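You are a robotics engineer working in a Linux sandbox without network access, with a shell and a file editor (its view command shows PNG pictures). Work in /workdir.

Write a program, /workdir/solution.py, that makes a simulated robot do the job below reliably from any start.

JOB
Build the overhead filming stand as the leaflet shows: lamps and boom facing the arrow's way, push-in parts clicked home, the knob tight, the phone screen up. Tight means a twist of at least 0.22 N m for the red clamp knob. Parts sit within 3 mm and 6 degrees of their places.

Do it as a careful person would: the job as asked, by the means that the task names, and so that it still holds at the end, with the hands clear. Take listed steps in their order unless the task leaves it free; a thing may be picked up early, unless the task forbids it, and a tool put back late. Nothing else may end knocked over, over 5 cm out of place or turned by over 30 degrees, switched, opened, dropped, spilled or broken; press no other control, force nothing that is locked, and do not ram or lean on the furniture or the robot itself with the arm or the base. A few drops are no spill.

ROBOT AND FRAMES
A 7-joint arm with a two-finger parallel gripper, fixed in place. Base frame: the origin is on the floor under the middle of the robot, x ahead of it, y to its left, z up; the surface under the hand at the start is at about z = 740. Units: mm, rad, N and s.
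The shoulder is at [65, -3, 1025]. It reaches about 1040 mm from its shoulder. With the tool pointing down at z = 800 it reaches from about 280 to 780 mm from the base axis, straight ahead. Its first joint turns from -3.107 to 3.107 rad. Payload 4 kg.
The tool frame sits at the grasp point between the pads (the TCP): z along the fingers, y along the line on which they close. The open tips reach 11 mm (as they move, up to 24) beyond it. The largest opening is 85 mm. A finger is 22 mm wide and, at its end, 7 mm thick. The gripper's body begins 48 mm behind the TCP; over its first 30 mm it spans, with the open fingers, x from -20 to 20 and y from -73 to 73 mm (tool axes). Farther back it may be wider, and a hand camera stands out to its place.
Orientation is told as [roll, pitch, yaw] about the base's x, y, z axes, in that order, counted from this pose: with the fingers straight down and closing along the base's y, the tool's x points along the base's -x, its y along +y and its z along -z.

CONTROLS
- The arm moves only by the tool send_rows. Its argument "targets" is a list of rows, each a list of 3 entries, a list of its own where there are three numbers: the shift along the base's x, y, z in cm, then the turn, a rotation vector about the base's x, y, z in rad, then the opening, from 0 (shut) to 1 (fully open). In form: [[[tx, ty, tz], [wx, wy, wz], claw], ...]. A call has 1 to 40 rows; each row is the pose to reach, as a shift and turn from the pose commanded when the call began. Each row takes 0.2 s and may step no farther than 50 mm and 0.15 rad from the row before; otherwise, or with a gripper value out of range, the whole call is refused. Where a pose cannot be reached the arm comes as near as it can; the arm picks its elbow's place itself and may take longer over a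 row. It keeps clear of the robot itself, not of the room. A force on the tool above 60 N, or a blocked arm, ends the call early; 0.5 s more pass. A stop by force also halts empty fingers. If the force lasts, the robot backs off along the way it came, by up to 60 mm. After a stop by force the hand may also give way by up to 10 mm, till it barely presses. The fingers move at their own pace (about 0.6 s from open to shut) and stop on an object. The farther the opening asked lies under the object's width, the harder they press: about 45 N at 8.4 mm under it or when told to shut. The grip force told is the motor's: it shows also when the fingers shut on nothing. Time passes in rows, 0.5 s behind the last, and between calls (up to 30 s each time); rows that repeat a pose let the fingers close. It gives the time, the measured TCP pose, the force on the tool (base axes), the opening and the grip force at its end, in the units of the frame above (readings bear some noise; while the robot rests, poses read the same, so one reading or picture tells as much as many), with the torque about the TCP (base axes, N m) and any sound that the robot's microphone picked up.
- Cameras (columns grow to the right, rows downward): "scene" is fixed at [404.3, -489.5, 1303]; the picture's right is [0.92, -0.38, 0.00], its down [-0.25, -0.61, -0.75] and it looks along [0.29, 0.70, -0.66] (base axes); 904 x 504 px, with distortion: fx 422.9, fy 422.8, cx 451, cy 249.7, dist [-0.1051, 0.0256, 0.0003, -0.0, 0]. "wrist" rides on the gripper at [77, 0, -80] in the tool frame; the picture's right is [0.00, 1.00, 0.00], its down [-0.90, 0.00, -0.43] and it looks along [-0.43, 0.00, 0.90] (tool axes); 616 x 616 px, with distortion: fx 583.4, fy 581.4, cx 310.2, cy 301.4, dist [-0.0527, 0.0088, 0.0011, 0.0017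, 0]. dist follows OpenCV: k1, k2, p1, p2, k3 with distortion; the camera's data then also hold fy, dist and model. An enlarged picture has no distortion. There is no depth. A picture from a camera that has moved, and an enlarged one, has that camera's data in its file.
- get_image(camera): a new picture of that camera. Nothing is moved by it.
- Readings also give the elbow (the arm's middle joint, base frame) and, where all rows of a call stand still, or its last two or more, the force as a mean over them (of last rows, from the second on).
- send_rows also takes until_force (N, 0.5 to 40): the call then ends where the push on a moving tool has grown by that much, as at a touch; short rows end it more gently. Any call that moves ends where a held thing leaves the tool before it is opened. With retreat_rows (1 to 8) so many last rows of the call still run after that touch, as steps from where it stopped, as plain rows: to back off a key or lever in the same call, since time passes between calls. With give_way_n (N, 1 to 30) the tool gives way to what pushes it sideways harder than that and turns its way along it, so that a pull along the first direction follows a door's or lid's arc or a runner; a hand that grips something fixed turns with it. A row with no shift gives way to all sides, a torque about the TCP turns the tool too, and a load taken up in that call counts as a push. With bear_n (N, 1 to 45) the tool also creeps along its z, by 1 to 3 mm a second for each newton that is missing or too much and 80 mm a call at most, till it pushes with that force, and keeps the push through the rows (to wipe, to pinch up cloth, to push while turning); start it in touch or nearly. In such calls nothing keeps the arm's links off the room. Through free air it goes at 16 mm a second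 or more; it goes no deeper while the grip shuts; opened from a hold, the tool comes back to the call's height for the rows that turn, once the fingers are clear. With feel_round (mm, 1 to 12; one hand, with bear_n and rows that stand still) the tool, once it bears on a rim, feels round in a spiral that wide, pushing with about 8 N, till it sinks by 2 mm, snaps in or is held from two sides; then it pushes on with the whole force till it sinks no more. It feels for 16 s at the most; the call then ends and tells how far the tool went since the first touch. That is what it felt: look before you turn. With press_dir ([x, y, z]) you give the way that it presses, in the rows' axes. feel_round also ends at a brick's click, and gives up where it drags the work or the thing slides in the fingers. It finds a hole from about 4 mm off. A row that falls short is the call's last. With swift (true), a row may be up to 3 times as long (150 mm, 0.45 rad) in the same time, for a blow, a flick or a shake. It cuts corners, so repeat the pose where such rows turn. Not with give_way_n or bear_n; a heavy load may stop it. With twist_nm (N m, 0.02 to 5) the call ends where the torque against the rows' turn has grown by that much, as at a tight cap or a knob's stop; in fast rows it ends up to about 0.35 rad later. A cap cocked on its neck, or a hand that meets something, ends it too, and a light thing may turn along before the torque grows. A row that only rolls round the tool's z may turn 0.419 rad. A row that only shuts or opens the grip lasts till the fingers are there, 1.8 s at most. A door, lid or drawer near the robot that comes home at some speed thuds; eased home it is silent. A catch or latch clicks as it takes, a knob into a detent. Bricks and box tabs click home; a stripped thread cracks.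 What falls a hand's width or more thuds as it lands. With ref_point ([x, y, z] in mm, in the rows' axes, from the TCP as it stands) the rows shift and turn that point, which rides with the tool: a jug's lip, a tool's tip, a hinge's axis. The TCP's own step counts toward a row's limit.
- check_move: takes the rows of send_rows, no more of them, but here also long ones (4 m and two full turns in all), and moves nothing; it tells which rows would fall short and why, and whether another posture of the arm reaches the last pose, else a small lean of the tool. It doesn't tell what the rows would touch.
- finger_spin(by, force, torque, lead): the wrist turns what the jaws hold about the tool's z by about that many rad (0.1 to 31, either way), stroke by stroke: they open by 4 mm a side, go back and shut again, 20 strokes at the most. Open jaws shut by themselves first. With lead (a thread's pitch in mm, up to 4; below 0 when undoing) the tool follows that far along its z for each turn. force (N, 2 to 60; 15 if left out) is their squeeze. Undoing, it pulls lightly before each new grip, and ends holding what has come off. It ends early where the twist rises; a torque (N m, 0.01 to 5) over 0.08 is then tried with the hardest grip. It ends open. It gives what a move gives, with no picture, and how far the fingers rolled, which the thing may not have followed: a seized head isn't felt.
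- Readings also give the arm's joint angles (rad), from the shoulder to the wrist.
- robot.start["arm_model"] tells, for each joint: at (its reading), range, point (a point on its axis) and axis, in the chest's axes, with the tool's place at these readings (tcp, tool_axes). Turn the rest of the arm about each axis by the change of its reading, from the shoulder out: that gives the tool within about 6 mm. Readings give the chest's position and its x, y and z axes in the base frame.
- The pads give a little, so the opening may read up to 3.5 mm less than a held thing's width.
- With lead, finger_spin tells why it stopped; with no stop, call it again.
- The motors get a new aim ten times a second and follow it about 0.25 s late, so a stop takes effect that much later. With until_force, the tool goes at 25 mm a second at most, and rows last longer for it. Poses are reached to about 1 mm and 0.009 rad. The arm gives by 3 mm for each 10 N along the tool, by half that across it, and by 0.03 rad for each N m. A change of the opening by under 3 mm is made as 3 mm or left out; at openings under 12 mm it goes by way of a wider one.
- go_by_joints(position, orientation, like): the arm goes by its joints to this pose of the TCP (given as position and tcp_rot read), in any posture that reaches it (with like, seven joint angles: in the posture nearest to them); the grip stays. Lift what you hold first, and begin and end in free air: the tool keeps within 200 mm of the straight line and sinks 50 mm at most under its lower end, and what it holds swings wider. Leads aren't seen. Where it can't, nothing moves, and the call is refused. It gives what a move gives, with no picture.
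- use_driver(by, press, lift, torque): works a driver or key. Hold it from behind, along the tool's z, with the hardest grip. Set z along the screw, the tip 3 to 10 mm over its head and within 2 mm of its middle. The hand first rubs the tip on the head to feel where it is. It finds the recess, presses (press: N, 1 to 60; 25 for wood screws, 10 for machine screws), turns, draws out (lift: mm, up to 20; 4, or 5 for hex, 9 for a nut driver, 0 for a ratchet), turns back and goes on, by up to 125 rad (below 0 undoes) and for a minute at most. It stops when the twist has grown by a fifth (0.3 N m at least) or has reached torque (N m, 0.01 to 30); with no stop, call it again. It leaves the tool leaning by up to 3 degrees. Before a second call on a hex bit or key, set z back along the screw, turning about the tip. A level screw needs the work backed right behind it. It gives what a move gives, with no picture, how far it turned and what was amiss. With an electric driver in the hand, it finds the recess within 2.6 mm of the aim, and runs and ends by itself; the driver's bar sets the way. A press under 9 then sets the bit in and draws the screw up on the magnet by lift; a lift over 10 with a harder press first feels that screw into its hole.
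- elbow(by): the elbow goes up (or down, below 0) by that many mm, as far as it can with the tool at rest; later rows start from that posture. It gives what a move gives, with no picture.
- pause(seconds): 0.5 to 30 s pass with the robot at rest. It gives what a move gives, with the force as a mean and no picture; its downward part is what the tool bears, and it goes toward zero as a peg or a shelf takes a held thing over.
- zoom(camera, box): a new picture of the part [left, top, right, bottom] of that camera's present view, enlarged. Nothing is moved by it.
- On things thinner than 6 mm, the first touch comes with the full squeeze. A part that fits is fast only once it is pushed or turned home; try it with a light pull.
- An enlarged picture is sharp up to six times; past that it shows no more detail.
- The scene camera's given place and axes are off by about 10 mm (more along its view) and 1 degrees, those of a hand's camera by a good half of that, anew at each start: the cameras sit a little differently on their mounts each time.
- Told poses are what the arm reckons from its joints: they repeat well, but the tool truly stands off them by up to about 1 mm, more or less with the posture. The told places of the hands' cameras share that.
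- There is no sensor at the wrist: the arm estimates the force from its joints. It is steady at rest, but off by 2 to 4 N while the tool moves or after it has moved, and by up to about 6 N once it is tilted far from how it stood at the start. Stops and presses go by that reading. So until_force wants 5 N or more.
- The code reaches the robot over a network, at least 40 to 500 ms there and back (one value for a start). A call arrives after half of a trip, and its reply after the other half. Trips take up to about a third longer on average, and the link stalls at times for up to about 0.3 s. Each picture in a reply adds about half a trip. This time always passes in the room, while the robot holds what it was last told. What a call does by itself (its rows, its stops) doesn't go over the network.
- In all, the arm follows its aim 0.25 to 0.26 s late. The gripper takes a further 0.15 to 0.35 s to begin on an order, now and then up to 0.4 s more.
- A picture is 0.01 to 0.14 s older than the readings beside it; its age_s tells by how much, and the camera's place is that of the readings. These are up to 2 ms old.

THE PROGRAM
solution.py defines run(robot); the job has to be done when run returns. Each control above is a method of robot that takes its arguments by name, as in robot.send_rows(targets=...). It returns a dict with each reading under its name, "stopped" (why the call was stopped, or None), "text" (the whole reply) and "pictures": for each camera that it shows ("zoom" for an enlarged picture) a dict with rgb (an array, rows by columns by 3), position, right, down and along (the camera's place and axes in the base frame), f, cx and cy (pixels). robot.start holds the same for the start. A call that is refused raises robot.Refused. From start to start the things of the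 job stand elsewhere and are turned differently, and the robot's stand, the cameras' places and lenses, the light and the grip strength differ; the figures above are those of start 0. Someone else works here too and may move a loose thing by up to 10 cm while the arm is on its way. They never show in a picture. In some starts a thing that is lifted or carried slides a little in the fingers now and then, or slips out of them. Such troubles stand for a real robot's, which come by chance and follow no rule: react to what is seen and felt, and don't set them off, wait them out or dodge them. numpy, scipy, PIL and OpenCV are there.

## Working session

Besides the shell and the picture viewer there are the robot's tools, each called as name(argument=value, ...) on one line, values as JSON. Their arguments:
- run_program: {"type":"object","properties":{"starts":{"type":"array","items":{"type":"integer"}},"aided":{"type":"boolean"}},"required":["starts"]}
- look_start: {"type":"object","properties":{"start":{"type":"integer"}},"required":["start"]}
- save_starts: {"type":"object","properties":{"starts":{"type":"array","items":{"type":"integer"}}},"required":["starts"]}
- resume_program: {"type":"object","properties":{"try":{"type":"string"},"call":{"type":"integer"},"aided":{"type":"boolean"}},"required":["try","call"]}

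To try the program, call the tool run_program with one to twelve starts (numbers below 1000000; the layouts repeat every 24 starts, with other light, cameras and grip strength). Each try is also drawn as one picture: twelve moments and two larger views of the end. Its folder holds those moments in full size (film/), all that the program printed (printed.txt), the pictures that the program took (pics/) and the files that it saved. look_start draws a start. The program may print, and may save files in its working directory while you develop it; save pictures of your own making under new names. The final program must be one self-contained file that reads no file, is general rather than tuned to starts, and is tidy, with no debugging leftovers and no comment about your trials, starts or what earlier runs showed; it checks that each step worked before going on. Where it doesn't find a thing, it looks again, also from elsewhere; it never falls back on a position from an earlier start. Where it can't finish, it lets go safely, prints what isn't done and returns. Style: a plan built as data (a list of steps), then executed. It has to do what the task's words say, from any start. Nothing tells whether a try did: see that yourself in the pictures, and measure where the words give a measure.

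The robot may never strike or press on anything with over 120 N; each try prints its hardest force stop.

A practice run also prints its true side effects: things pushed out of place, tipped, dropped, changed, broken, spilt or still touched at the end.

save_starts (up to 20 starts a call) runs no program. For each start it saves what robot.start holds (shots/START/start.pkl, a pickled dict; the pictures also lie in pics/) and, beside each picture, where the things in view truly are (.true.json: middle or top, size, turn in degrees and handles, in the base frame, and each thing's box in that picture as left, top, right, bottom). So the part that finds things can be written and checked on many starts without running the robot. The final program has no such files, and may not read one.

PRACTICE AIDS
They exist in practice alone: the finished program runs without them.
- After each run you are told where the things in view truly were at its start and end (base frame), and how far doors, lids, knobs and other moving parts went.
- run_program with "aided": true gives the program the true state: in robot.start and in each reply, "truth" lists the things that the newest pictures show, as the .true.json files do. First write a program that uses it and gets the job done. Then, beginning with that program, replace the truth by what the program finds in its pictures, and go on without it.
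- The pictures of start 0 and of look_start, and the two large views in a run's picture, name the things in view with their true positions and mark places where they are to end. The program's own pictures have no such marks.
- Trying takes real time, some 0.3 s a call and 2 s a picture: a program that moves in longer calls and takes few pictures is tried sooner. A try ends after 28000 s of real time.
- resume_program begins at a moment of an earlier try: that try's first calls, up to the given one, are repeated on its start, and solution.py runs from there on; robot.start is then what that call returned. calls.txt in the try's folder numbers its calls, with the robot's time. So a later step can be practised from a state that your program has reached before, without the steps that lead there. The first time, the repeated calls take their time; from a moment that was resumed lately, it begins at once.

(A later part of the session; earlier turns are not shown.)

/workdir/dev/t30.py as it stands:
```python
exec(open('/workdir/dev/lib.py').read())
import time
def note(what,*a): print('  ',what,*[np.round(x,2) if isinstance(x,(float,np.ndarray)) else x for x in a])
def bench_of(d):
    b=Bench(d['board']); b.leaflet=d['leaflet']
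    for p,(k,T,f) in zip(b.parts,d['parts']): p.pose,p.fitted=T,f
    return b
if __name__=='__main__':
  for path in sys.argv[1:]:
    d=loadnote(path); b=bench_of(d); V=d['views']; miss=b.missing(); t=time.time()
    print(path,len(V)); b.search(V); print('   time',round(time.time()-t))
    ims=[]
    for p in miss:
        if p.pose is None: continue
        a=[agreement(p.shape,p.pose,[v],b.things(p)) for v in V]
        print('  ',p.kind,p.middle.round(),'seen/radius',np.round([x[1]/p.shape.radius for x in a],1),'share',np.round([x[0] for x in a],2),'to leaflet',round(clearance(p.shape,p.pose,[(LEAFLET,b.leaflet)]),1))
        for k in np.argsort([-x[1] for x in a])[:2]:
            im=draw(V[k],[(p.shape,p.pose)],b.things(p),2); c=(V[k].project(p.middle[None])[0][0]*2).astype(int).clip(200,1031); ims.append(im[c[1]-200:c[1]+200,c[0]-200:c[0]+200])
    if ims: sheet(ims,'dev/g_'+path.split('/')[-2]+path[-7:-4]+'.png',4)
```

```bash
cd /workdir; cat src/h_plan.py; cat dev/dry.py
```

```text
# ---------------------------------------------------------------- choosing grasps and ways

def round_about(count, first=0.0):
    return tuple(first + 2 * PI * k / count for k in range(count))


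@dataclass(frozen=True)
class Hold:
    """A way to take a part: the pads close on width mm at centre, with their tips bite mm beyond it.

    The tool may stand at one of the yaws, lean about the line of closing by an angle
    between the tilts, and stay higher by one of the rises. With a roll it comes from the part's side.
    """
    centre: tuple
    width: float
    bite: float
    yaws: tuple
    tilts: tuple = (0, 0)
    rises: tuple = (0,)
    cost: float = 0.0
    roll: float = 0.0

    def grip(self, yaw, tilt):
        """The tool's pose in the part's frame."""
        return (pose(self.centre) @ spin(yaw) @ pose(turn=(self.roll, 0, 0)) @ pose(turn=(0, tilt, 0)) @ DOWN
                @ pose((0, 0, self.bite - tip_reach(self.width))))


LENGTHWISE, CROSSWISE = round_about(2), round_about(2, PI / 2)
BY_HEAD, BY_SHAFT = (0, 1.8), (1.0, 2.2)
HOLDS = {
    "microphone": [Hold((0, 0, 70), 24, 10, round_about(24), BY_HEAD, (0, 4, 7))],
    "lamp": [Hold((0, 0, 78), 36, 10, LENGTHWISE, BY_HEAD, (0, 4, 7)),
             Hold((0, 0, 85), 36, 6, LENGTHWISE, BY_HEAD, (0,), 0.8),
             Hold((0, 0, 78), 22.4, 10, CROSSWISE, BY_HEAD, (0, 4, 7))],
    "column": [Hold((0, 0, 137), 34, 12, round_about(4), BY_HEAD, (0, 4, 9)),
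               Hold((0, 0, 105), 20, 9, round_about(4), BY_SHAFT, (0, 4), 0.3)],
    "boom": [Hold((x, 0, 10), 32, 7, LENGTHWISE, (0, 0.65), (0, 3), cost) for x, cost in ((0, 0), (28, 0.1), (55, 0.6))],
    "knob": [Hold((0, 0, 8), 40.6, 4.5, round_about(12, PI / 12), (0, 0), (0, 2))],
    "weight": [Hold((0, 0, 7), 38, 4.5, round_about(24), (0, 0), (0, 2))],
    "cradle": [Hold((0, 0, 14.5), 40, 6, CROSSWISE, (0, 0), (0, 2.5)),
               *(Hold((0, y, 17.5), 67, 8, CROSSWISE, (0, 0), (0, 4), 0.7) for y in (48, -48))],
    "phone": [Hold((0, y, 4), 58, 6.5, CROSSWISE, (0, 0), (0, 2, 3.5), abs(y) / 40) for y in (0, 12, -12)],
}
SPARE_HOLDS = {  # for parts that have fallen
    "microphone": [Hold((0, 0, 35), 15, 5, round_about(24), cost=0.3)],
    "lamp": [Hold((0, 0, 45), 16, 5, round_about(24), cost=0.3)],
    "boom": [Hold((122, 0, 10), 32, 5, LENGTHWISE),
             *(Hold((30, 0, 10), 20, 0, LENGTHWISE, roll=roll) for roll in CROSSWISE)],
    "cradle": [Hold((0, 0, 5), 14, 5, LENGTHWISE)],
    "phone": [Hold((0, y, 4), 58, 3, CROSSWISE) for y in (45, -45)],
}
TALL = ("microphone", "lamp", "column")
TILTS = np.arange(-24, 25) * 0.09
SIDE_ROOM = ((10, 0.0), (6, 0.15), (3.5, 0.5))  # mm beside the part as the fingers come, and what so little costs
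BACK_OFF, LIFT, HOVER, DRAG = 65.0, 30.0, 40.0, 100.0
PARKING = [(x, y, -BOARD_THICKNESS) for y in (-185, -235) for x in range(-360, 361, 40)]


@dataclass
class Grasp:
    """The tool's pose in a part's frame, the opening to come with, and where the part is to go.

    The pads may stand off the hold's faces by the angle skew, and their middle aside mm off the part's;
    held is the tool's pose in the part's frame once the fingers have drawn the part square.
    """
    hold: Hold
    grip: np.ndarray
    held: np.ndarray
    cost: float = 0.0
    opening: float = OPEN
    skew: float = 0.0
    aside: float = 0.0
    seat: np.ndarray = None

    @property
    def widest(self):
        return self.hold.width * np.cos(self.skew) + 22 * np.sin(self.skew)


def tilts_to_leave(part, grasp):
    """The tilts at which a grasp may put a part on the table.

    A tall part is stood up only if it stood before. One that lies the wrong way up may be left
    on an edge, leaning so far that it settles the right way up.
    """
    axis, angles = grasp.held[:3, 1], [0]
    if part.kind in TALL:
        angles = [PI / 2, -PI / 2] + [0] * bool(part.pose[2, 2] > 0.99 and not grasp.skew)
    elif part.kind == "weight":
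        angles = [0, PI]
    elif grasp.hold.roll:
        axis, angles = np.array([1, 0, 0]), [0.75, -0.75]
    elif part.pose[2, 2] < 0.5:
        angles = [0, 1.17, -1.17]
    return [pose(turn=angle * axis) for angle in angles]


def backed(T, by):
    return T @ pose((0, 0, -by))


def shortfall(value, wanted):
    """A cost that is 0 from the wanted value up, 1 at nothing, and without end below."""
    return np.inf if value < 0 else max(0.0, 1 - value / wanted) ** 2


class Planner:
    """Finds tool poses that the arm reaches and that keep the hand clear."""

    def __init__(self, arm, bench):
        self.arm, self.bench = arm, bench

    def strain(self, poses):
        """The cost of being near the end of the arm's reach or of the wrist's turn."""
        spare = min(self.arm.spare(T) for T in poses)
        return shortfall(spare + 2, 26) + 0.3 * shortfall(PI - abs(self.arm.roll(poses[0])), 0.3)

    def crowding(self, poses, gap, part):
        """The cost of the hand's nearness to things other than the part."""
        hand = hand_shape(round(gap))
        fixed = min(clearance(hand, T, self.bench.obstacles(part), 2) for T in poses)
        if fixed < 0.5:
            return np.inf
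        return 2 * shortfall(min(clearance(hand, T, self.bench.delicate(part), 18) for T in poses) - 0.5, 17.5)

    def neat_grasps(self, part):
        """Grasps that hold a part squarely, as fitting it asks."""
        rise = part.pose[2, :3]
        for hold in HOLDS[part.kind]:
            tilts = TILTS[(np.abs(TILTS) >= hold.tilts[0]) & (np.abs(TILTS) <= hold.tilts[1])]
            for yaw, tilt, up in itertools.product(hold.yaws, tilts, hold.rises):
                grip = hold.grip(yaw, tilt)
                grip = shifted(grip, up * (rise - (rise @ grip[:3, 1]) * grip[:3, 1]))
                cost = hold.cost + abs(tilt + 0.18 * (part.kind in TALL)) + 0.06 * up
                end_hidden = part.kind in TALL and 0.15 < tilt < 1.15
                yield Grasp(hold, grip, grip, cost + 0.7 * end_hidden)

    def rough_grasps(self, part, count, dice):
        """Grasps eased from random ones, which do to get a part out of a tight spot or to turn it over."""
        holds, seeds = HOLDS[part.kind] + SPARE_HOLDS.get(part.kind, []), []
        for hold in dice.choice(holds, 1000 * count):
            square = hold.grip(dice.choice(hold.yaws), dice.uniform(-PI, PI))
            tool, tilts = part.pose @ square, tilts_to_leave(part, Grasp(hold, square, square))
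            if tool[2, 2] < -0.5 and abs(tool[2, 1]) < 0.45 and min((T @ square)[2, 2] for T in tilts) < -0.1:
                step = dice.normal(0, (4, 4, 4, 16, 4, 8)) * dice.random()
                grasp_at, lacks = self.easing(part, hold, square)
                openings = sorted({round(min(OPEN, hold.width + more)) for more in (12, 26, 50)})
                seeds.append((length(lacks(step, openings[0])), step, openings, grasp_at, lacks))
            if len(seeds) == 60 * count:
                break
        for _, step, openings, grasp_at, lacks in sorted(seeds, key=lambda seed: seed[0])[:count]:
            for opening in openings:
                step = step + least_squares(lambda more: lacks(step + more, opening), np.zeros(6),
                                            x_scale=4.0, max_nfev=50, ftol=0.002).x
                yield grasp_at(step, opening)[0]

    def easing(self, part, hold, square):
        """Two functions of a step off a square grasp and an opening: the grasp with its bite, and the room it lacks."""
        across, tip, own = square[:3, 1], tip_reach(hold.width), [(part.shape, part.pose)]
        offsets = (part.shape.skin - hold.centre) @ across
        faces = [part.shape.skin[np.abs(offsets - side * hold.width / 2) < 0.7] for side in (1, -1)]
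        fixed, sheet = self.bench.obstacles(part), apply(self.bench.leaflet, LEAFLET.skin[LEAFLET.skin[:, 2] > -1])

        def grasp_at(step, opening):
            grip = square @ nudged(np.eye(4), step / [1, 1, 1, 50, 50, 50], (0, 0, tip - hold.bite))
            pad, turn = apply(grip, (0, 0, tip - 8)), swing(grip[:3, 1], across)
            aside, skew = (hold.centre - pad) @ across, length(turn) + 1e-6
            sides = [apply(inverse(grip), face).T for face in faces]
            bite = min(np.minimum(11 - np.abs(x), tip_reach(np.minimum(2 * np.abs(y), opening)) - z).max(initial=-50)
                       for x, y, z in sides)
            cost = hold.cost + 0.5 + 2 * skew + 0.03 * abs(aside) + shortfall(bite - 2.5, 7)
            cost += shortfall((opening - hold.width) / 2 + 5 - abs(aside), 5)
            return Grasp(hold, grip, shifted(turned(grip, turn, pad), aside * across), cost, opening, skew, aside), bite

        def lacks(step, opening):
            grasp, bite = grasp_at(step, opening)
            tool, hand, shut = part.pose @ grasp.grip, hand_shape(opening), hand_shape(round(hold.width + 10))
            way = [*((hand, backed(tool, back)) for back in np.linspace(0, BACK_OFF, 4)), (shut, shifted(tool, LIFT * UP))]
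            steepness = -max(tool[2, 2], min((T @ grasp.held)[2, 2] for T in tilts_to_leave(part, grasp)))
            margins = [bite - 3, 40 * (steepness - 0.28), 30 * (0.65 - grasp.skew),
                       (opening - hold.width) / 2 + 5 - abs(grasp.aside),
                       clearance(shut, part.pose @ grasp.held, own, 4) - 1.5,
                       *(clearance(hand, T, own, 5) - 2 for _, T in way[:-1])]
            for body, T in way:
                margins += [self.arm.spare(T) + 1, clearance(body, T, fixed, 3) - 0.5,
                            distances(apply(inverse(T), sheet), body, 2).min()]
            margins = np.array(margins)
            return np.r_[0.5 * (2 - margins).clip(0) + 2 * (0.5 - margins).clip(0),
                         grasp.skew, 0.015 * grasp.aside, 0.07 * max(0, 10 - bite)]

        return grasp_at, lacks

    def taking(self, part, grasp):
        """The cost of the room at the part, with the best opening for it."""
        tool, best = part.pose @ grasp.grip, (np.inf, OPEN)
        way = [backed(tool, back) for back in np.linspace(0, BACK_OFF, 4)]
        closed = self.crowding([tool, shifted(tool, LIFT * UP)], grasp.hold.width, part)
        gaps = [(grasp.opening, 0)] if grasp.skew else [(grasp.hold.width + 2 * side, cost) for side, cost in SIDE_ROOM]
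        for gap, cost in ((min(OPEN, gap), cost) for gap, cost in gaps):
            if closed + cost < closed + best[0]:
                room = min(clearance(hand_shape(round(gap)), T, [(part.shape, part.pose)], 3) for T in way)
                if room > 2.5 - (grasp.skew > 0):
                    best = min(best, (cost + self.crowding(way, gap, part), gap))
        return best[0] + closed, best[1]

    def placing(self, part, grasp, seats, depth, sink):
        """The cost of the best of the seats for a grasp, and that seat."""
        ways = [[shifted(seat @ grasp.held, up * UP) for up in (sink, depth + HOVER)] for seat in seats]
        ways = [[*way, backed(way[0], BACK_OFF)] for way in ways]
        strains = [self.strain(way) + 0.01 * length(turn_between(part.pose, seat)) + 0.6 * (1 - abs(seat[2, 2]))
                   + abs(seat[:2, 2] @ unit(seat[:2, 3])) for way, seat in zip(ways, seats)]
        best = np.inf, None
        for k in np.argsort(strains):
            if strains[k] < best[0]:
                cost = strains[k] + self.crowding(ways[k], grasp.hold.width + 10, part)
                cost += self.crowding(ways[k][:1], grasp.hold.width, part)
                best = (cost, seats[k]) if cost < best[0] else best
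        return best

    def best(self, part, grasps, seats, depth=0.0, sink=0.0, most=np.inf):
        """The best of the grasps, if one costs under most; seats gives the places that a grasp may bring the part to."""
        grasps, best = [grasp for grasp in grasps if (part.pose @ grasp.grip)[2, 2] < -0.25], None
        for grasp in grasps:
            tool = part.pose @ grasp.grip
            grasp.cost += 0.3 * (1 + tool[2, 2]) + self.strain([tool, backed(tool, BACK_OFF), shifted(tool, LIFT * UP)])
        for grasp in sorted(grasps, key=lambda grasp: grasp.cost):
            if grasp.cost >= most:
                break
            cost, grasp.opening = self.taking(part, grasp)
            grasp.cost += cost
            if grasp.cost < most:
                cost, grasp.seat = self.placing(part, grasp, seats(grasp), depth, sink)
                grasp.cost += cost
                best, most = (grasp, grasp.cost) if grasp.cost < most else (best, most)
        return best

    def grasp(self, part, seats, depth=0.0, sink=0.0, most=np.inf):
        """The best neat grasp that brings a part to one of the seats."""
        return self.best(part, self.neat_grasps(part), lambda grasp: seats, depth, sink, most)

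    def parking(self, part, most=np.inf):
        """The best grasp that brings a part to an open spot."""
        spots, dice = self.open_spots(part), np.random.default_rng(int(self.arm.reading["t"]))
        tries = 4 if most == np.inf else int(most > 2)
        for grasps in (self.rough_grasps(part, 10, dice) if k else self.neat_grasps(part) for k in range(1 + tries)):
            grasp = self.best(part, grasps, lambda grasp: self.rests(part, grasp, spots), most=most)
            if grasp:
                return grasp

    def open_spots(self, part):
        """The two most open spots on the table in front of the board."""
        taken = np.vstack([apply(T, other.corners) for other, T in self.bench.others(part)])[:, :2]

        def cost(spot):
            room = np.linalg.norm(taken - spot[:2], axis=1).min() - part.shape.radius
            return 9 * shortfall(room, 70) + abs(length(spot[:2]) - 480) / 200 + length(spot - part.middle) / 1000

        return sorted(apply(self.bench.board, PARKING), key=cost)[:2]

    def rests(self, part, grasp, spots):
        """The poses in which a grasp can leave a part at the spots, with room on the table for it to settle."""
        bench, seats = self.bench, []
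        tilts = [T for T in tilts_to_leave(part, grasp) if (T @ grasp.held)[2, 2] < -0.25]
        for spot, tilt, yaw in itertools.product(spots, tilts, round_about(12, heading(bench.board[:3, 0]))):
            T = spin(yaw) @ tilt
            corners = apply(T, part.shape.corners)
            shift = spot - np.r_[apply(T, part.shape.middle)[:2], corners[:, 2].min()]
            settled = spot - 2 * part.shape.radius * T[:3, 2] * (T[2, 2] > 0.1)
            if bench.over([settled], TABLE, -140)[0] and not bench.over(corners + shift, BOARD, 8).any():
                seats.append(shifted(T, shift))
        return seats

    def dragging(self, part):
        """A pose in which one finger rests on a low part, and a shift that draws it into the open; or None."""
        bench, skin = self.bench, apply(part.pose, part.shape.skin)
        top = skin[skin[:, 2] > skin[:, 2].max() - 1].mean(0)

        def hand_cost(T):
            poses = [T, *(backed(shifted(T, 15 * UP), back) for back in (0, 40, 80, 160))]
            cost = self.strain(poses) + 0.3 * (1 + T[2, 2])
            return cost + self.crowding(poses, OPEN, part) if cost < np.inf else cost

        def part_cost(way):
            path = [shifted(part.pose, share * way + 5 * UP) for share in (0.25, 0.5, 0.75, 1)]
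            rooms = [min(clearance(part.shape, T, bench.obstacles(part), 1) for T in path),
                     clearance(part.shape, path[-1], bench.delicate(part), DRAG) / DRAG]
            return sum(shortfall(room, 1) for room in rooms) + abs(length((top + way)[:2]) - 550) / 50

        tools = (pose(top) @ spin(yaw) @ pose(turn=(0, tilt, 0)) @ DOWN for yaw in round_about(72) for tilt in TILTS[12:-12])
        touch = min((T @ pose((11 * np.sign(T[2, 0]), side * (OPEN / 2 + 4), -tip_reach(OPEN)))
                     for T in tools for side in (1, -1)), key=hand_cost)
        way, cost = min(((way, part_cost(way) + hand_cost(shifted(touch, way / 2)) + hand_cost(shifted(touch, way)))
                         for way in (DRAG * spin(angle)[:3, 0] for angle in round_about(24))), key=second)
        return (touch, way) if cost + hand_cost(touch) < np.inf and np.ptp(skin[:, 2]) < 40 else None

    def touch(self, point):
        """The pose in which the shut fingers touch a point from above."""
        poses = [leaning(point + tip_reach(0) * UP, (0, 0, 0), yaw) for yaw in round_about(12)]
        return min(poses, key=lambda T: self.strain([T]) + self.crowding([shifted(T, 3 * UP)], 0, None)
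                   + 0.1 * length(turn_between(T, self.arm.aim)))

    def vantage(self, target, distance, aside, slant, but=None):
        """A pose with a free view of the target, as near as may be to the wanted bearing and slant."""
        changes = itertools.product(np.arange(-8, 9) * 0.25, np.arange(-8, 8) * 0.08, (0, 50))
        for turn, tip, farther in sorted(changes, key=lambda c: abs(c[0]) + 2.5 * abs(c[1]) + c[2] / 150):
            T = viewing(target, distance + farther, heading(target) + aside + turn, slant + tip)
            if self.arm.spare(T) > 10 and clearance(hand_shape(round(OPEN)), T, self.bench.obstacles(), 35) >= 35:
                eye = apply(T, CAMERA[:3, 3])
                above = target + 25 * unit(eye - target)
                if not any(shape.hides(apply(inverse(U), eye), apply(inverse(U), [above]))[0]
                           for shape, U in self.bench.things(but) if but):
                    return T
        raise Trouble("no place to look from")

    def raised(self, T, height):
        """T at a height, drawn in or out as far as the arm's reach asks."""
        out = unit(T[:3, 3] * [1, 1, 0])
        poses = (shifted(T, max(0, height - T[2, 3]) * UP + by * out) for by in sorted(range(-300, 200, 15), key=abs))
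        return next((U for U in poses if self.arm.spare(U) > min(8, self.arm.spare(T) - 1)), None)

    def room(self, poses):
        """The least room that the hand, and the part in it, have at the poses."""
        arm, obstacles = self.arm, self.bench.obstacles(self.arm.load)
        bodies = [(hand_shape(round(max(arm.gap, arm.opening))), np.eye(4))]
        bodies += [(arm.load.shape, inverse(arm.grip))] if arm.load else []
        least = 25.0
        for T, (shape, place) in itertools.product(poses, bodies):
            least = clearance(shape, T @ place, obstacles, least) if least > 0 else least
        return least

    def reaches(self, poses):
        """Whether the poses are in reach, or no farther out of it than the arm already stands."""
        least = min(0, self.arm.spare(self.arm.aim)) - 3
        return all(self.arm.spare(T) > least for T in poses)

    def arch(self, start, goal):
        """The best way up, across and down, or None."""
        best = np.inf, None
        lowest = max(start[2, 3], goal[2, 3])
        for height in (0, *np.arange(lowest, max(lowest + 1, 1260), 40)):
            a, b = self.raised(start, height), self.raised(goal, height)
            if a is None or b is None or height / 2000 > best[0]:
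                continue
            up, down = between(start, a, step=30), between(b, goal, step=30)
            across = between(a, b, self.arm.turns_to([start, *up, *between(a, b), *down]))
            poses = [*up, *across, *down] if height else across
            if self.reaches(poses):
                cost = max(height, lowest) / 2000 + 2 * shortfall(self.room(across), 25)
                cost += shortfall(self.room([*up, *down]), 12)
                best = (cost, poses) if cost < best[0] else best
        return best[1]

    def route(self, goal):
        """Poses that take the hand to the goal.

        Into tight spots it moves along its own axis, and out of them the same way or else sideways.
        """
        start = self.arm.aim
        ways = [-start[:3, 2], *(spin(angle)[:3, 0] for angle in round_about(8, heading(-start[:3, 3])))]
        for way, (out, back) in itertools.product(ways, sorted(itertools.product((0, 80, 160), repeat=2), key=sum)):
            leaving = [shifted(start, by * way) for by in range(20, out + 1, 20)]
            coming = [backed(goal, by) for by in range(back - 20, -1, -20)]
            if (out or way is ways[0]) and self.room(leaving + coming) > 0 and self.reaches(leaving + coming):
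                poses = self.arch(shifted(start, out * way), backed(goal, back))
                if poses:
                    return leaving + poses + coming
        raise Trouble("no free way")

    def head_for(self, goal):
        """Moves to a pose; tells whether the arm got there."""
        return any(self.arm.follow(self.route(goal)) for _ in range(3))

    def go(self, goal):
        if not self.head_for(goal):
            raise Trouble("the arm fell short of a pose")


"""Dry run of the planning on mixed layouts: dry.py first last"""
exec(open('/workdir/dev/t40.py').read().split("if __name__=='__main__':\n    d,b")[0])
import time
LOG=[]
def note(what,*a):
    if what in('park','drag'): LOG.append(f"{what}:{a[0]}:"+('-' if not a[1] else f"{a[1].cost:.1f}" if what=='park' else 'y'))
    if what=='grasp' and (a[0] is None or a[0].cost>1.5): LOG.append('grasp:'+('-' if not a[0] else f'{a[0].cost:.1f}'))
STATES=[pickle.load(open(f,'rb')) for f in sorted(glob.glob('runs/033_start*/state0.pkl')+glob.glob('runs/034_start*/state0.pkl'))]
def layout(seed):
    r=np.random.default_rng(seed); base=STATES[r.integers(len(STATES))]
    b=Bench(base['board']); b.leaflet=base['leaflet']
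    for k in r.permutation(np.arange(1,11)):
        p=b.parts[k]
        for _ in range(500):
            d=STATES[r.integers(len(STATES))]; c=[T for kind,T,f in d['parts'] if kind==p.kind and T is not None]
            if not c: continue
            T=b.board@inverse(d['board'])@c[r.integers(len(c))]
            flat=T[2,2]>.999 and abs(T[2,3]-b.ground(T[None,:3,3])[0])<3 and p.kind!='phone' and clearance(p.shape,shifted(T,3*UP),[(BOARD,b.board)],5)>1.5
            if flat:
                h=b.ground(T[None,:3,3])[0]
                T=turned(shifted(T,np.r_[r.normal(0,15,2),0]),r.uniform(-PI,PI)*(0.1 if p.kind=='boom' else 1)*UP,apply(T,p.shape.middle))
                low=apply(T,p.shape.corners); g=b.ground(low)
                if (g>h+.5).any() or abs(b.ground(T[None,:3,3])[0]-h)>.5: continue
            if clearance(p.shape,T,b.others(p),10)>4 and clearance(p.shape,T,[(LEAFLET,b.leaflet)],10)>(3 if flat else -3) and b.possible(p,T,7):
                p.pose=T; break
        assert p.pose is not None,p.kind
    return b,base
class DryArm(Arm):
    def send(self,poses,**o):
        T=poses[-1]; q=self.reading['joint angles'][6]
        q+=np.unwrap([self.roll(U) for U in (self.aim,*poses)])[-1]-self.roll(self.aim)
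        self.aim=T
        self.reading=dict(self.reading,position=T[:3,3],tcp_rot=Rotation.from_matrix(T[:3,:3]@DOWN[:3,:3].T).as_euler('xyz'),t=self.reading['t']+len(poses)*.2+1,finger_gap=self.opening or (self.width if self.load else 0))
        self.reading['joint angles']=[0]*6+[q]
    def raise_elbow(self): pass
    def look(self,*a): pass
    def bear(self,force,rows,way=-UP,slide=0*UP,**o): self.send([shifted(self.aim,slide)]); self.snaps=9
class DryScout(Scout):
    def __init__(s,arm,b): s.arm,s.bench,s.planner=arm,b,Planner(arm,b)
    def locate(s,part):
        for aside in (-1.4,-.25): s.glance(part.middle,380,aside,.6,part)
        return True
class Dry(Builder):
    def close_on(s,part,grasp):
        arm,s.grasp=s.arm,grasp; arm.opening=grasp.opening
        s.planner.go(backed(part.pose@grasp.grip,BACK_OFF)); arm.line(part.pose@grasp.grip)
        arm.load,arm.width,arm.grip=part,grasp.hold.width,grasp.held; arm.open_to(0)
    def measure(s,*a): s.arm.load.pose=s.arm.aim@inverse(s.arm.grip); return True
    def set_down(s,seat):
        p=s.arm.load; Builder.set_down(s,seat); T=seat
        if abs(T[2,2])<.99 and p.kind not in TALL: T=turned(T,swing(T[:3,2],UP),apply(T,p.shape.middle))
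        p.pose=plain(p.kind,s.bench.grounded(p.shape,T))
    def insert(s,step):
        over=shifted(s.seat(step)@s.arm.grip,(step.depth+HOVER)*UP)
        s.planner.go(over if step.host=='foot' else over@pose((0,35,0))); s.arm.line(s.seat(step)@s.arm.grip)
    def press(s,step,part): part.pose=s.seat(step); s.push(part)
    def screw(s,step,part): s.let_go()
    def secure(s): return True
    def confirm(s,step,part,slack=0):
        part.pose=s.seat(step); part.fitted=True; s.stand[step.name]=part
        for aside in (-1.4,-.25): s.scout.glance(part.middle,300,aside,.8,part)
        return True
def dry(seed):
    b,base=layout(seed); arm=DryArm(R(0)); arm.shoulder=base['shoulder']; arm.aim=base['aim']; arm.reading=dict(arm.reading); arm.reading['joint angles']=[0]*6+[arm.roll(arm.aim)]; arm.send([arm.aim])
    B=Dry(DryScout(arm,b)); del LOG[:]; t=time.time(); fails=0
    for k,step in enumerate(PLAN):
        for attempt in range(3):
            try: B.perform(PLAN[k:]); break
            except Trouble as e:
                LOG.append(f'<{step.name}: {e}{" (loaded)" if arm.load else ""}>')
                pickle.dump(dict(board=b.board,leaflet=b.leaflet,parts=[(p.kind,p.pose,p.fitted) for p in b.parts],aim=arm.aim,opening=arm.opening,gap=arm.gap,load=arm.load and b.parts.index(arm.load),grip=arm.grip),open(f'dev/dry_{seed}.pkl','wb'))
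                if arm.load: return print(seed,'FAIL',round(time.time()-t),*LOG,flush=True)
        else: return print(seed,'FAIL',round(time.time()-t),*LOG,flush=True)
    print(seed,'ok',round(time.time()-t),*LOG,flush=True)
if __name__=='__main__':
    for seed in range(int(sys.argv[1]),int(sys.argv[2])): dry(seed)
```

```bash
cd /workdir; ps -o pid,etime,time,cmd -p 12455; cat dev/dry_b.txt; which py-spy; cat dev/t40.py; cat dev/t56.py
```

```text
  PID     ELAPSED     TIME CMD
40 ok 7
41 ok 8
42 FAIL 68 grasp:2.8 park:microphone:- grasp:- park:lamp:1.7 grasp:- park:lamp:1.7 grasp:- park:lamp:1.7 grasp:- park:lamp:1.7 grasp:- park:lamp:1.7 grasp:- park:lamp:1.7 <left lamp: no way to take the lamp> grasp:- park:lamp:1.7 grasp:- park:lamp:1.7 grasp:- park:lamp:1.7 grasp:- park:lamp:1.7 grasp:- park:lamp:1.7 grasp:- park:lamp:1.7 <left lamp: no way to take the lamp> grasp:- park:lamp:1.7 grasp:- park:lamp:1.7 grasp:- park:lamp:1.7 grasp:- park:lamp:1.7 grasp:- park:lamp:1.7 grasp:- park:lamp:1.7 <left lamp: no way to take the lamp>
43 ok 58 park:weight:0.8 grasp:- park:lamp:- drag:lamp:y
44 ok 36 park:weight:0.0 grasp:- park:lamp:- drag:lamp:y grasp:2.9 park:lamp:-
45 ok 234 park:knob:0.0 park:weight:0.0 park:weight:- park:weight:- park:weight:- park:weight:- park:weight:0.0
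46 ok 8 park:weight:0.0
47 ok 57 grasp:4.0 park:column:-
48 ok 27 grasp:3.8 park:lamp:-
exec(open('/workdir/dev/t30.py').read().split("if __name__")[0])
class R:
    def __init__(s,n): s.start=pickle.load(open(f'shots/{n}/start.pkl','rb'))
def scene(path):
    d=loadnote(path) if '/n' in path else pickle.load(open(path,'rb'))
    b=bench_of(d); arm=Arm(R(0)); arm.aim=d['aim']; arm.opening=d['opening']; arm.reading=dict(arm.reading,finger_gap=d['gap']); arm.reading['joint angles']=[0]*6+[arm.roll(arm.aim)]
    return d,b,arm,Planner(arm,b)
def who(b,shape,T,part=None,most=20):
    names={id(BOARD):'board',id(LEAFLET):'leaflet',id(TABLE):'table',id(WALL):'wall',id(EASEL):'easel',**{id(v):k for k,v in SHAPES.items()}}
    return {names[id(s)]:round(c,1) for s,U in b.obstacles(part) for c in [clearance(shape,T,[(s,U)],most)] if c<most}
if __name__=='__main__':
    d,b,arm,pl=scene('runs/020_start12/n025.pkl'); p=b.parts[d['index']]
    print(show(p.pose),show(b.leaflet),show(b.board))
    for g in pl.neat_grasps(p):
        T=p.pose@g.grip
        if T[2,2]<-.25 and arm.spare(T)>-15 and g.hold.width==36:
            print(g.hold.centre,T[:3,2].round(2),T[:3,0].round(2),T[:3,3].round(),'spare',[round(arm.spare(U)) for U in (T,backed(T,BACK_OFF),shifted(T,LIFT*UP))],who(b,hand_shape(56),T,p),round(clearance(hand_shape(56),T,[(p.shape,p.pose)]),1),pl.taking(p,g))
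exec(open('/workdir/dev/dry.py').read().split("if __name__=='__main__':\n    for seed")[0])
for s in (14,42,45,49):
    b,base=layout(s); print(s,show(b.board),show(b.leaflet))
    for p in b.parts[1:]: print('   ',p.kind,p.middle.round(),'tilt',np.degrees(np.arccos(min(1,p.pose[2,2]))).round(),who(b,p.shape,shifted(p.pose,4*UP),p,25))
d,b,arm,pl=scene('dev/dry_42.pkl')
for p in b.parts[1:]: print('   ',p.kind,p.fitted,p.middle.round(),show(p.pose))which: no py-spy in (/usr/local/sbin:/usr/local/bin:/usr/sbin:/usr/bin:/sbin:/bin)
```

```bash
cd /workdir; cat src/f_arm.py src/g_bench.py
```

```text
# ---------------------------------------------------------------- the arm

UPPER_ARM, FOREARM = 420.8, 314.4
LONGEST_REACH, SHORTEST_REACH = 730.0, 300.0
WRIST_BEND = 1.98
GIVE = 0.6  # mm that the commanded pose runs ahead of the tool for each N of a push
SPLAY = 0.17  # the share of a downward push by which the arm also pushes away from its base


def tool_pose(reading):
    T = pose(reading["position"])
    T[:3, :3] = Rotation.from_euler("xyz", reading["tcp_rot"]).as_matrix() @ DOWN[:3, :3]
    return T


def lean_and_yaw(T):
    """The tool's turn as a lean of its z from straight down, after a turn about the vertical."""
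    lean = swing(-UP, T[:3, 2])
    return lean, heading(-(pose(turn=-lean) @ T)[:3, 0])


def leaning(position, lean, yaw):
    return pose(position, lean) @ spin(yaw) @ DOWN


def between(A, B, extra_turns=0, step=40.0, turn=0.13):
    """Poses from A (left out) to B. The way bends round the robot, and may add full turns of yaw."""
    (lean_a, yaw_a), (lean_b, yaw_b) = lean_and_yaw(A), lean_and_yaw(B)
    a, b = A[:3, 3], B[:3, 3]
    yaw = wrap(yaw_b - yaw_a) + 2 * PI * extra_turns
    sweep = wrap(heading(b) - heading(a))
    sweep *= abs(sweep) > 0.3
    end = apply(spin(-sweep), b)
    count = int(max((length(end - a) + abs(sweep) * 800) / step, (abs(yaw) + length(lean_b - lean_a)) / turn)) + 1
    return [leaning(apply(spin(u * sweep), a + u * (end - a)), lean_a + u * (lean_b - lean_a), yaw_a + u * yaw)
            for u in np.arange(1, count + 1) / count]


class Arm:
    """The robot's controls, in terms of tool poses.

    aim is the commanded pose, load the held part, grip the tool's pose in that part's frame, width the
    opening at which it was taken; snaps and pops count the push fits that were heard to go home and to let go.
    """

    def __init__(self, robot):
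        self.robot = robot
        self.reading = robot.start
        self.aim = tool_pose(robot.start)
        self.opening = OPEN
        self.load = self.grip = None
        self.width = self.snaps = self.pops = 0
        self.mount = np.eye(4)
        self.lens = View(robot.start["pictures"]["wrist"])
        chest = np.array(robot.start["chest position"], float)
        self.shoulder = chest + np.array(robot.start["arm_model"]["point"][0]) * [1, 1, 0]

    @property
    def tool(self):
        return tool_pose(self.reading)

    @property
    def gap(self):
        return self.reading["finger_gap"]

    @property
    def twist(self):
        return self.reading["ft_torque"][2]

    def posture(self, T):
        """Wrist, elbow and spare reach in mm for a tool pose, with the elbow straight up."""
        wrist = T[:3, 3] - WRIST * T[:3, 2]
        far = length(wrist - self.shoulder)
        out = (wrist - self.shoulder) / far
        along = min((far ** 2 + UPPER_ARM ** 2 - FOREARM ** 2) / (2 * far), UPPER_ARM)
        elbow = self.shoulder + along * out + np.sqrt(UPPER_ARM ** 2 - along ** 2) * unit(UP - out[2] * out)
        bend = np.arccos(np.clip(unit(wrist - elbow) @ T[:3, 2], -1, 1))
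        return wrist, elbow, min(LONGEST_REACH - far, far - SHORTEST_REACH, (WRIST_BEND - bend) * 150)

    def spare(self, T):
        return self.posture(T)[2]

    def roll(self, T):
        """About the last joint's angle at a tool pose."""
        wrist, elbow, _ = self.posture(T)
        side = unit(np.cross(UP, wrist - self.shoulder))
        side = pose(turn=swing(unit(wrist - elbow), T[:3, 2]))[:3, :3] @ side
        return np.arctan2(side @ T[:3, 0], -side @ T[:3, 1])

    def rows(self, poses, start):
        rows, last = [], np.zeros(3)
        for T in poses:
            turn = turn_between(start, T)
            last = min((turn + 2 * PI * k * unit(turn) for k in (0, -1, 1)), key=lambda w: length(w - last))
            rows.append([((T[:3, 3] - start[:3, 3]) / 10).tolist(), last.tolist(), self.opening / OPEN])
        return rows

    def listen(self, reply):
        heard = " ".join(re.findall(r"heard:.*", reply["text"]))
        self.snaps += heard.count("snap")
        self.pops += heard.count("pop")
        return reply

    def send(self, poses, **options):
        """Sends rows and keeps track of the commanded pose; gives the reason if they were stopped."""
        reading = self.reading = self.listen(self.robot.send_rows(targets=self.rows(poses, self.aim), **options))
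        self.aim = self.tool if reading["stopped"] or "out of reach" in reading["text"] else poses[-1]
        if self.load and (self.gap < self.width - 6 or "left the tool" in reading["text"]):
            self.width = 0
            raise Trouble(f"the {self.load.kind} slipped")
        return reading["stopped"]

    def unwind(self):
        """Turns the first joint towards the tool if it stands reversed, which would keep the arm from part of the table."""
        bearing, angles = heading(self.aim[:3, 3]), self.reading["joint angles"]
        for reach, roll in itertools.product((450, 380), np.copysign(2, angles[6]) * np.array([1, -1])):
            if abs(self.reading["joint angles"][0] - bearing) > PI / 2:
                with suppress(self.robot.Refused):
                    self.reading = self.robot.go_by_joints(
                        position=apply(spin(bearing), (reach, 0, 1100)).tolist(),
                        orientation=[0, 0, float(wrap(bearing + roll + PI))],
                        like=[bearing, 0.3, 0, 1.4, 0, 1.45, float(roll)])
                    self.aim = self.tool

    def raise_elbow(self):
        """Brings the elbow back up, as turning the tool makes it wander to the side."""
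        for _ in range(4):
            height = self.reading["elbow"][2]
            sag = self.posture(self.aim)[1][2] - height
            if sag > 45:
                self.reading = self.listen(self.robot.elbow(by=float(sag)))
            if self.reading["elbow"][2] < height + 10:
                break

    def follow(self, poses):
        """Moves through free air; tells whether the arm got there."""
        poses = [*poses, poses[-1]]
        for first in range(0, len(poses), 20):
            some = poses[first:first + 20]
            self.raise_elbow()
            if self.send(some):
                raise Trouble(f"a move was stopped: {self.reading['stopped']}")
            if self.aim is not some[-1] and not self.near(some[-1], 8, 0.015):
                break
        if not self.near(poses[-1], 2.5, 0.03) and self.near(poses[-1], 30, 0.2):
            self.aim = self.tool
            self.line(poses[-1], until_force=10)
        return self.near(poses[-1], 4, 0.04)

    def near(self, T, far, angle):
        return length((self.tool - T)[:3, 3]) < far and length(turn_between(self.tool, T)) < angle

    def line(self, goal, step=20.0, **options):
        """Moves straight to a pose; gives the reason if it is stopped."""
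        return self.send([*between(self.aim, goal, step=step, turn=0.08), goal], **options)

    def open_to(self, opening):
        self.opening = min(opening, OPEN)
        self.send([self.aim] * 3)

    def bear(self, force, rows, way=-UP, slide=0 * UP, **options):
        """Pushes with a force, which lasts till the next move."""
        poses = [shifted(self.aim, share * slide) for share in np.linspace(0, 1, rows)]
        if not self.send(poses, bear_n=force, press_dir=way.tolist(), **options):
            self.aim = shifted(self.tool, GIVE * max(0, self.reading["wrist_force"][2]) * way)

    def turns_to(self, poses):
        """How many full turns must be added to a way to keep the last joint in its range."""
        angles = self.reading["joint angles"]
        now = angles[6] + wrap(self.roll(self.aim) - angles[6])
        end = now + np.unwrap([self.roll(T) for T in (self.aim, *poses)])[-1] - self.roll(self.aim)
        return -int(np.round(end / (2 * PI)))

    def view(self, picture):
        """A picture from the wrist camera. Its pose tells the tool's more finely than the readings do."""
        tool = camera_pose(picture) @ inverse(CAMERA)
        self.aim = halfway(self.aim, tool)
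        return View(picture, self.mount, [(finger_shape(round(self.gap)), tool)])

    def look(self, points=None, margin=8.0):
        """A picture from the wrist camera, enlarged to the points if any are given."""
        if points is None:
            return self.view(self.listen(self.robot.get_image(camera="wrist"))["pictures"]["wrist"])
        self.lens.told, self.lens.mount = self.aim @ CAMERA, self.mount
        pixels, depth = self.lens.project(points)
        size = np.array(self.lens.rgb.shape[1::-1])
        low, high = pixels.min(0).clip(0, size), pixels.max(0).clip(0, size)
        half = (high - low).max() / 2 + margin * self.lens.K[0, 0] / np.median(depth)
        half = np.clip(half, size.min() / 11, size.min() / 2)
        middle = ((low + high) / 2).clip(half, size - half)
        box = [int(v) for v in np.r_[middle - half, middle + half]]
        return self.view(self.listen(self.robot.zoom(camera="wrist", box=box))["pictures"]["zoom"])


def viewing(target, distance, bearing, slant):
    """The tool pose from which the camera looks at a point along a bearing, slant off the vertical."""
    T = spin(bearing) @ pose(turn=(0, CAMERA_PITCH - slant, 0)) @ DOWN
    sight = apply(spin(bearing), (np.sin(slant), 0, -np.cos(slant)))
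    return shifted(T, target - distance * sight - T[:3, :3] @ CAMERA[:3, 3])


# ---------------------------------------------------------------- what is on the bench

KIT = ("cradle", "boom", "phone", "knob", "weight", "weight", "lamp", "lamp", "column", "microphone")
RESTS = ([0], [PI / 2, PI], np.radians([12, 24, 36, 48, 60, 72, 81, 99]))
LEAST_MERIT, GOOD_MERIT = 0.42, 0.5
COARSE, FINE = (5, 3, 2, 1.2, 0.8), (2, 1.2, 0.7, 0.4, 0.25)


@dataclass(eq=False)
class Part:
    kind: str
    pose: np.ndarray = None
    fitted: bool = False

    @property
    def shape(self):
        return SHAPES[self.kind]

    @property
    def middle(self):
        return apply(self.pose, self.shape.middle)


def merit(shape, T, views, others):
    """How well the views bear out a pose: above LEAST_MERIT the thing is there."""
    shares, seen = np.array([agreement(shape, T, [view], others) for view in views] or [(0, 0)]).T
    coloured, shown = colouring(shape, T, views, others)
    enough = np.sort(seen)[-2:].mean() / (3 * shape.radius)
    return shares @ seen / max(seen.sum(), 1e-6) * min(1.0, enough) * min(1.0, coloured / shown / 0.7)


def level(T):
    """The rotation vector that stands the nearest of a pose's axes upright."""
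    axis = T[:3, np.abs(T[2, :3]).argmax()]
    return swing(axis * np.sign(axis[2]), UP)


def plain(kind, T):
    """Of the poses in which a round part looks the same, the one that has its y level and a weight's z up."""
    if kind not in ("microphone", "weight"):
        return T
    if kind == "weight" and T[2, 2] < 0:
        T = turned(T, PI * T[:3, 0], apply(T, SHAPES[kind].middle))
    return T @ spin(heading(T[2, :2]))


class Bench:
    """The foot, the leaflet and the parts, as last seen."""

    def __init__(self, foot):
        self.board = foot
        self.leaflet = foot @ LEAFLET_PLACE
        self.foot = Part("foot", foot, True)
        self.parts = [self.foot, *(Part(kind) for kind in KIT)]

    def loose(self, kind=None):
        """The parts that are still to be fitted and whose places are known."""
        return [part for part in self.parts if part.pose is not None and not part.fitted and kind in (None, part.kind)]

    def missing(self):
        return [part for part in self.parts if part.pose is None]

    def others(self, *but):
        return [(part.shape, part.pose) for part in self.parts if part.pose is not None and part not in but]

    def things(self, *but):
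        return [(BOARD, self.board), (LEAFLET, self.leaflet), *self.others(*but)]

    def obstacles(self, *but):
        easel = self.leaflet @ inverse(LEAFLET_PLACE)
        return [*self.things(*but), (TABLE, self.board), (WALL, self.board), (EASEL, easel)]

    def delicate(self, *but):
        """The things that a touch could knock over or push away."""
        return [(LEAFLET, self.leaflet), *((part.shape, part.pose) for part in self.loose() if part not in but)]

    def over(self, points, shape, margin=0):
        local = apply(inverse(self.board), points)[:, :2]
        return ((local > shape.low[:2] - margin) & (local < shape.high[:2] + margin)).all(1)

    def ground(self, points):
        """The height of the table, the board, a holder or the foot's plate under points."""
        local = apply(inverse(self.board), points)
        height = np.full(len(local), -BOARD_THICKNESS)
        for solid in (*BOARD.solids, FOOT.solids[0]):
            local[:, 2] = solid.high[2] - 0.1
            height = np.where(solid.depth(local) > 0, np.maximum(height, solid.high[2]), height)
        return self.board[2, 3] + height

    def grounded(self, shape, T):
        """A pose raised or lowered until the shape touches the ground."""
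        skin = apply(T, shape.skin)
        return shifted(T, np.quantile(self.ground(skin) - skin[:, 2], 0.99) * UP)

    def fit_leaflet(self, views):
        """Finds the leaflet, which stands somewhere behind the board."""
        slack = np.eye(3), (30, 30, 0.1, 0.0005, 0.0005, 0.1)
        fits = [fit(LEAFLET, self.board @ pose((x, y, 0)) @ LEAFLET_PLACE, views, (), (25, 18, 12, 8, 5, 3, 2, 1), slack)
                for x in range(-200, 201, 25) for y in (-15, 15)]
        self.leaflet = max(fits, key=lambda T: agreement(LEAFLET, T, views, tolerance=1.5)[0])

    def refit(self, part, guess, views, reaches, slack=None):
        """A part's pose near a guess, and its merit."""
        shape, others = part.shape, self.things(part)
        views = [view for view in views if view.covers(apply(guess, shape.points[::10])).any()]
        T = fit(shape, guess, views, others, reaches, slack)
        return T, merit(shape, T, views, others)

    def yellowness(self, part, T, views):
        """Above 0 if the views show yellow where a pose has the lamp's face, below 0 if they show none."""
        yellow, shown = colouring(part.shape, T, views, self.things(part), ["yellow"])
        return 2 * yellow - shown

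    def at_rest(self, part, guess, views, reaches=COARSE, slack=None):
        """Like refit, for a part that lies somewhere. Fronts and the knob's top are easily mistaken."""
        T, worth = self.refit(part, guess, views, reaches, slack)
        if part.kind in ("lamp", "phone"):
            T, worth = max((T, worth), self.refit(part, T @ spin(PI), views, reaches[-1:], slack),
                           key=lambda found: found[1] + self.yellowness(part, found[0], views))
        if part.kind == "knob" and T[2, 2] < 0:
            over = self.refit(part, turned(T, PI * T[:3, 0], apply(T, (0, 0, 8.5))), views, reaches, slack)
            T, worth = max((T, 0.9 * worth), over, key=second)
        return plain(part.kind, T), worth * self.possible(part, T, 7)

    def settle(self, part, guess, views):
        """Like at_rest, but also tries the poses round about, as parallel edges can catch a fit."""
        shape = part.shape
        best = self.at_rest(part, guess, views)
        hops = np.diag([3, 3, 7, 0.2, 0.2, 0.2]) * np.r_[np.ones(3), np.full(3, min(1, 30 / shape.radius))]
        for hop in (*hops, *-hops):
            T = nudged(best[0], hop, apply(best[0], shape.middle))
            best = max(best, self.at_rest(part, T, views, (3, 1.5, 0.8)), key=second)
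        T = turned(best[0], level(best[0]), apply(best[0], shape.middle))
        flat = max((self.at_rest(part, U, views, COARSE, (np.eye(3), (30, 30, 1, 0.001, 0.001, 0.7)))
                    for U in (T, self.grounded(shape, T))), key=second)
        return flat if flat[1] > 0.95 * best[1] else best

    def review(self, views):
        """Forgets the places of loose parts that the views should show well and do not."""
        for part in self.loose():
            close = [view for view in views if length(part.middle - view.pose[:3, 3]) < 540]
            if agreement(part.shape, part.pose, close, self.things(part))[1] > 6 * part.shape.radius:
                if self.refit(part, part.pose, close, (3, 1.5, 0.8))[1] < 0.6 * LEAST_MERIT:
                    part.pose = None

    def tiles(self, views):
        """The middles of the squares of table that at least two of the views show."""
        ticks = np.arange(-1100, 1100, TILE)
        tiles = np.array([(x, y, self.board[2, 3]) for x in ticks for y in ticks])
        return tiles[(sum(view.covers(tiles, -60) for view in views) >= 2) & self.over(tiles, TABLE, TILE / 2)]

    def search(self, views, rests=RESTS, least=LEAST_MERIT, perches=None):
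        """Looks in the views for the parts whose places are not known: upright first, then lying, then leaning.

        They are sought on the table, or else round the given perches and at their heights.
        """
        tiles, ground = (perches, lambda places: places[:, 2]) if perches else (self.tiles(views), self.ground)
        doubtful = []
        for tilts in rests:
            maps, cell = [], 4 if len(tilts) < 3 else 6
            for part in self.missing():
                maps = maps or [edge_maps(view, self.things(), cell + 1) for view in views]
                rough = guesses(part.kind, tilts, tiles, views, maps, ground, cell)
                T, worth = self.best_fit(part, rough, views, 10 * len(tilts))
                note("found", part.kind, len(tilts), worth, T is not None and apply(T, part.shape.middle))
                part.pose = T if worth > GOOD_MERIT else None
                doubtful.append((worth, part, T))
        for worth, part, T in sorted(doubtful, key=lambda found: -found[0]):
            if worth > least and part.pose is None and self.possible(part, T, 7):
                part.pose = T

    def best_fit(self, part, rough, views, tries):
        """The best of the first few distinct guesses once they are fitted, and its merit."""
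        shape, fits = part.shape, []
        ends = np.array([[0, 0, 0], [0, 0, shape.high[2]], [shape.high[0] * (part.kind == "boom"), 0, 0]])
        marks = np.array([apply(T, ends).ravel() for T in rough])
        left = np.ones(len(rough), bool)
        for _ in range(20 * tries):
            if len(fits) == tries or not left.any() or any(worth > 0.6 for _, worth in fits[:-2]):
                break
            first = left.argmax()
            possible = self.possible(part, rough[first], 11)
            left &= np.abs(marks - marks[first]).max(1) > (12 if possible else 5)
            if possible:
                fits.append(self.at_rest(part, rough[first], views))
        T, worth = max(fits, key=second, default=(None, 0))
        return self.settle(part, T, views) if worth > 0.6 * LEAST_MERIT else (T, worth)

    def possible(self, part, T, slack):
        """Whether a part could rest at a pose: borne under its middle, not inside another thing nor behind the leaflet."""
        points, middle = apply(T, part.shape.skin), apply(T, part.shape.middle)
        if any(length(middle - apply(U, shape.middle)) < 12 for shape, U in self.others(part)):
            return False
        if (UNDER_LEAFLET.depth(apply(inverse(self.leaflet), points)[:, [1, 2, 0]]) > 0).mean() > 0.4:
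            return False
        far = np.min([distances(apply(inverse(U), points), shape, slack) for shape, U in self.obstacles(part)], 0)
        touching = np.float32(points[far < slack, :2])
        return (len(touching) > 2 and far.min() > -slack
                and cv2.pointPolygonTest(cv2.convexHull(touching), tuple(middle[:2]), True) > -12)
```

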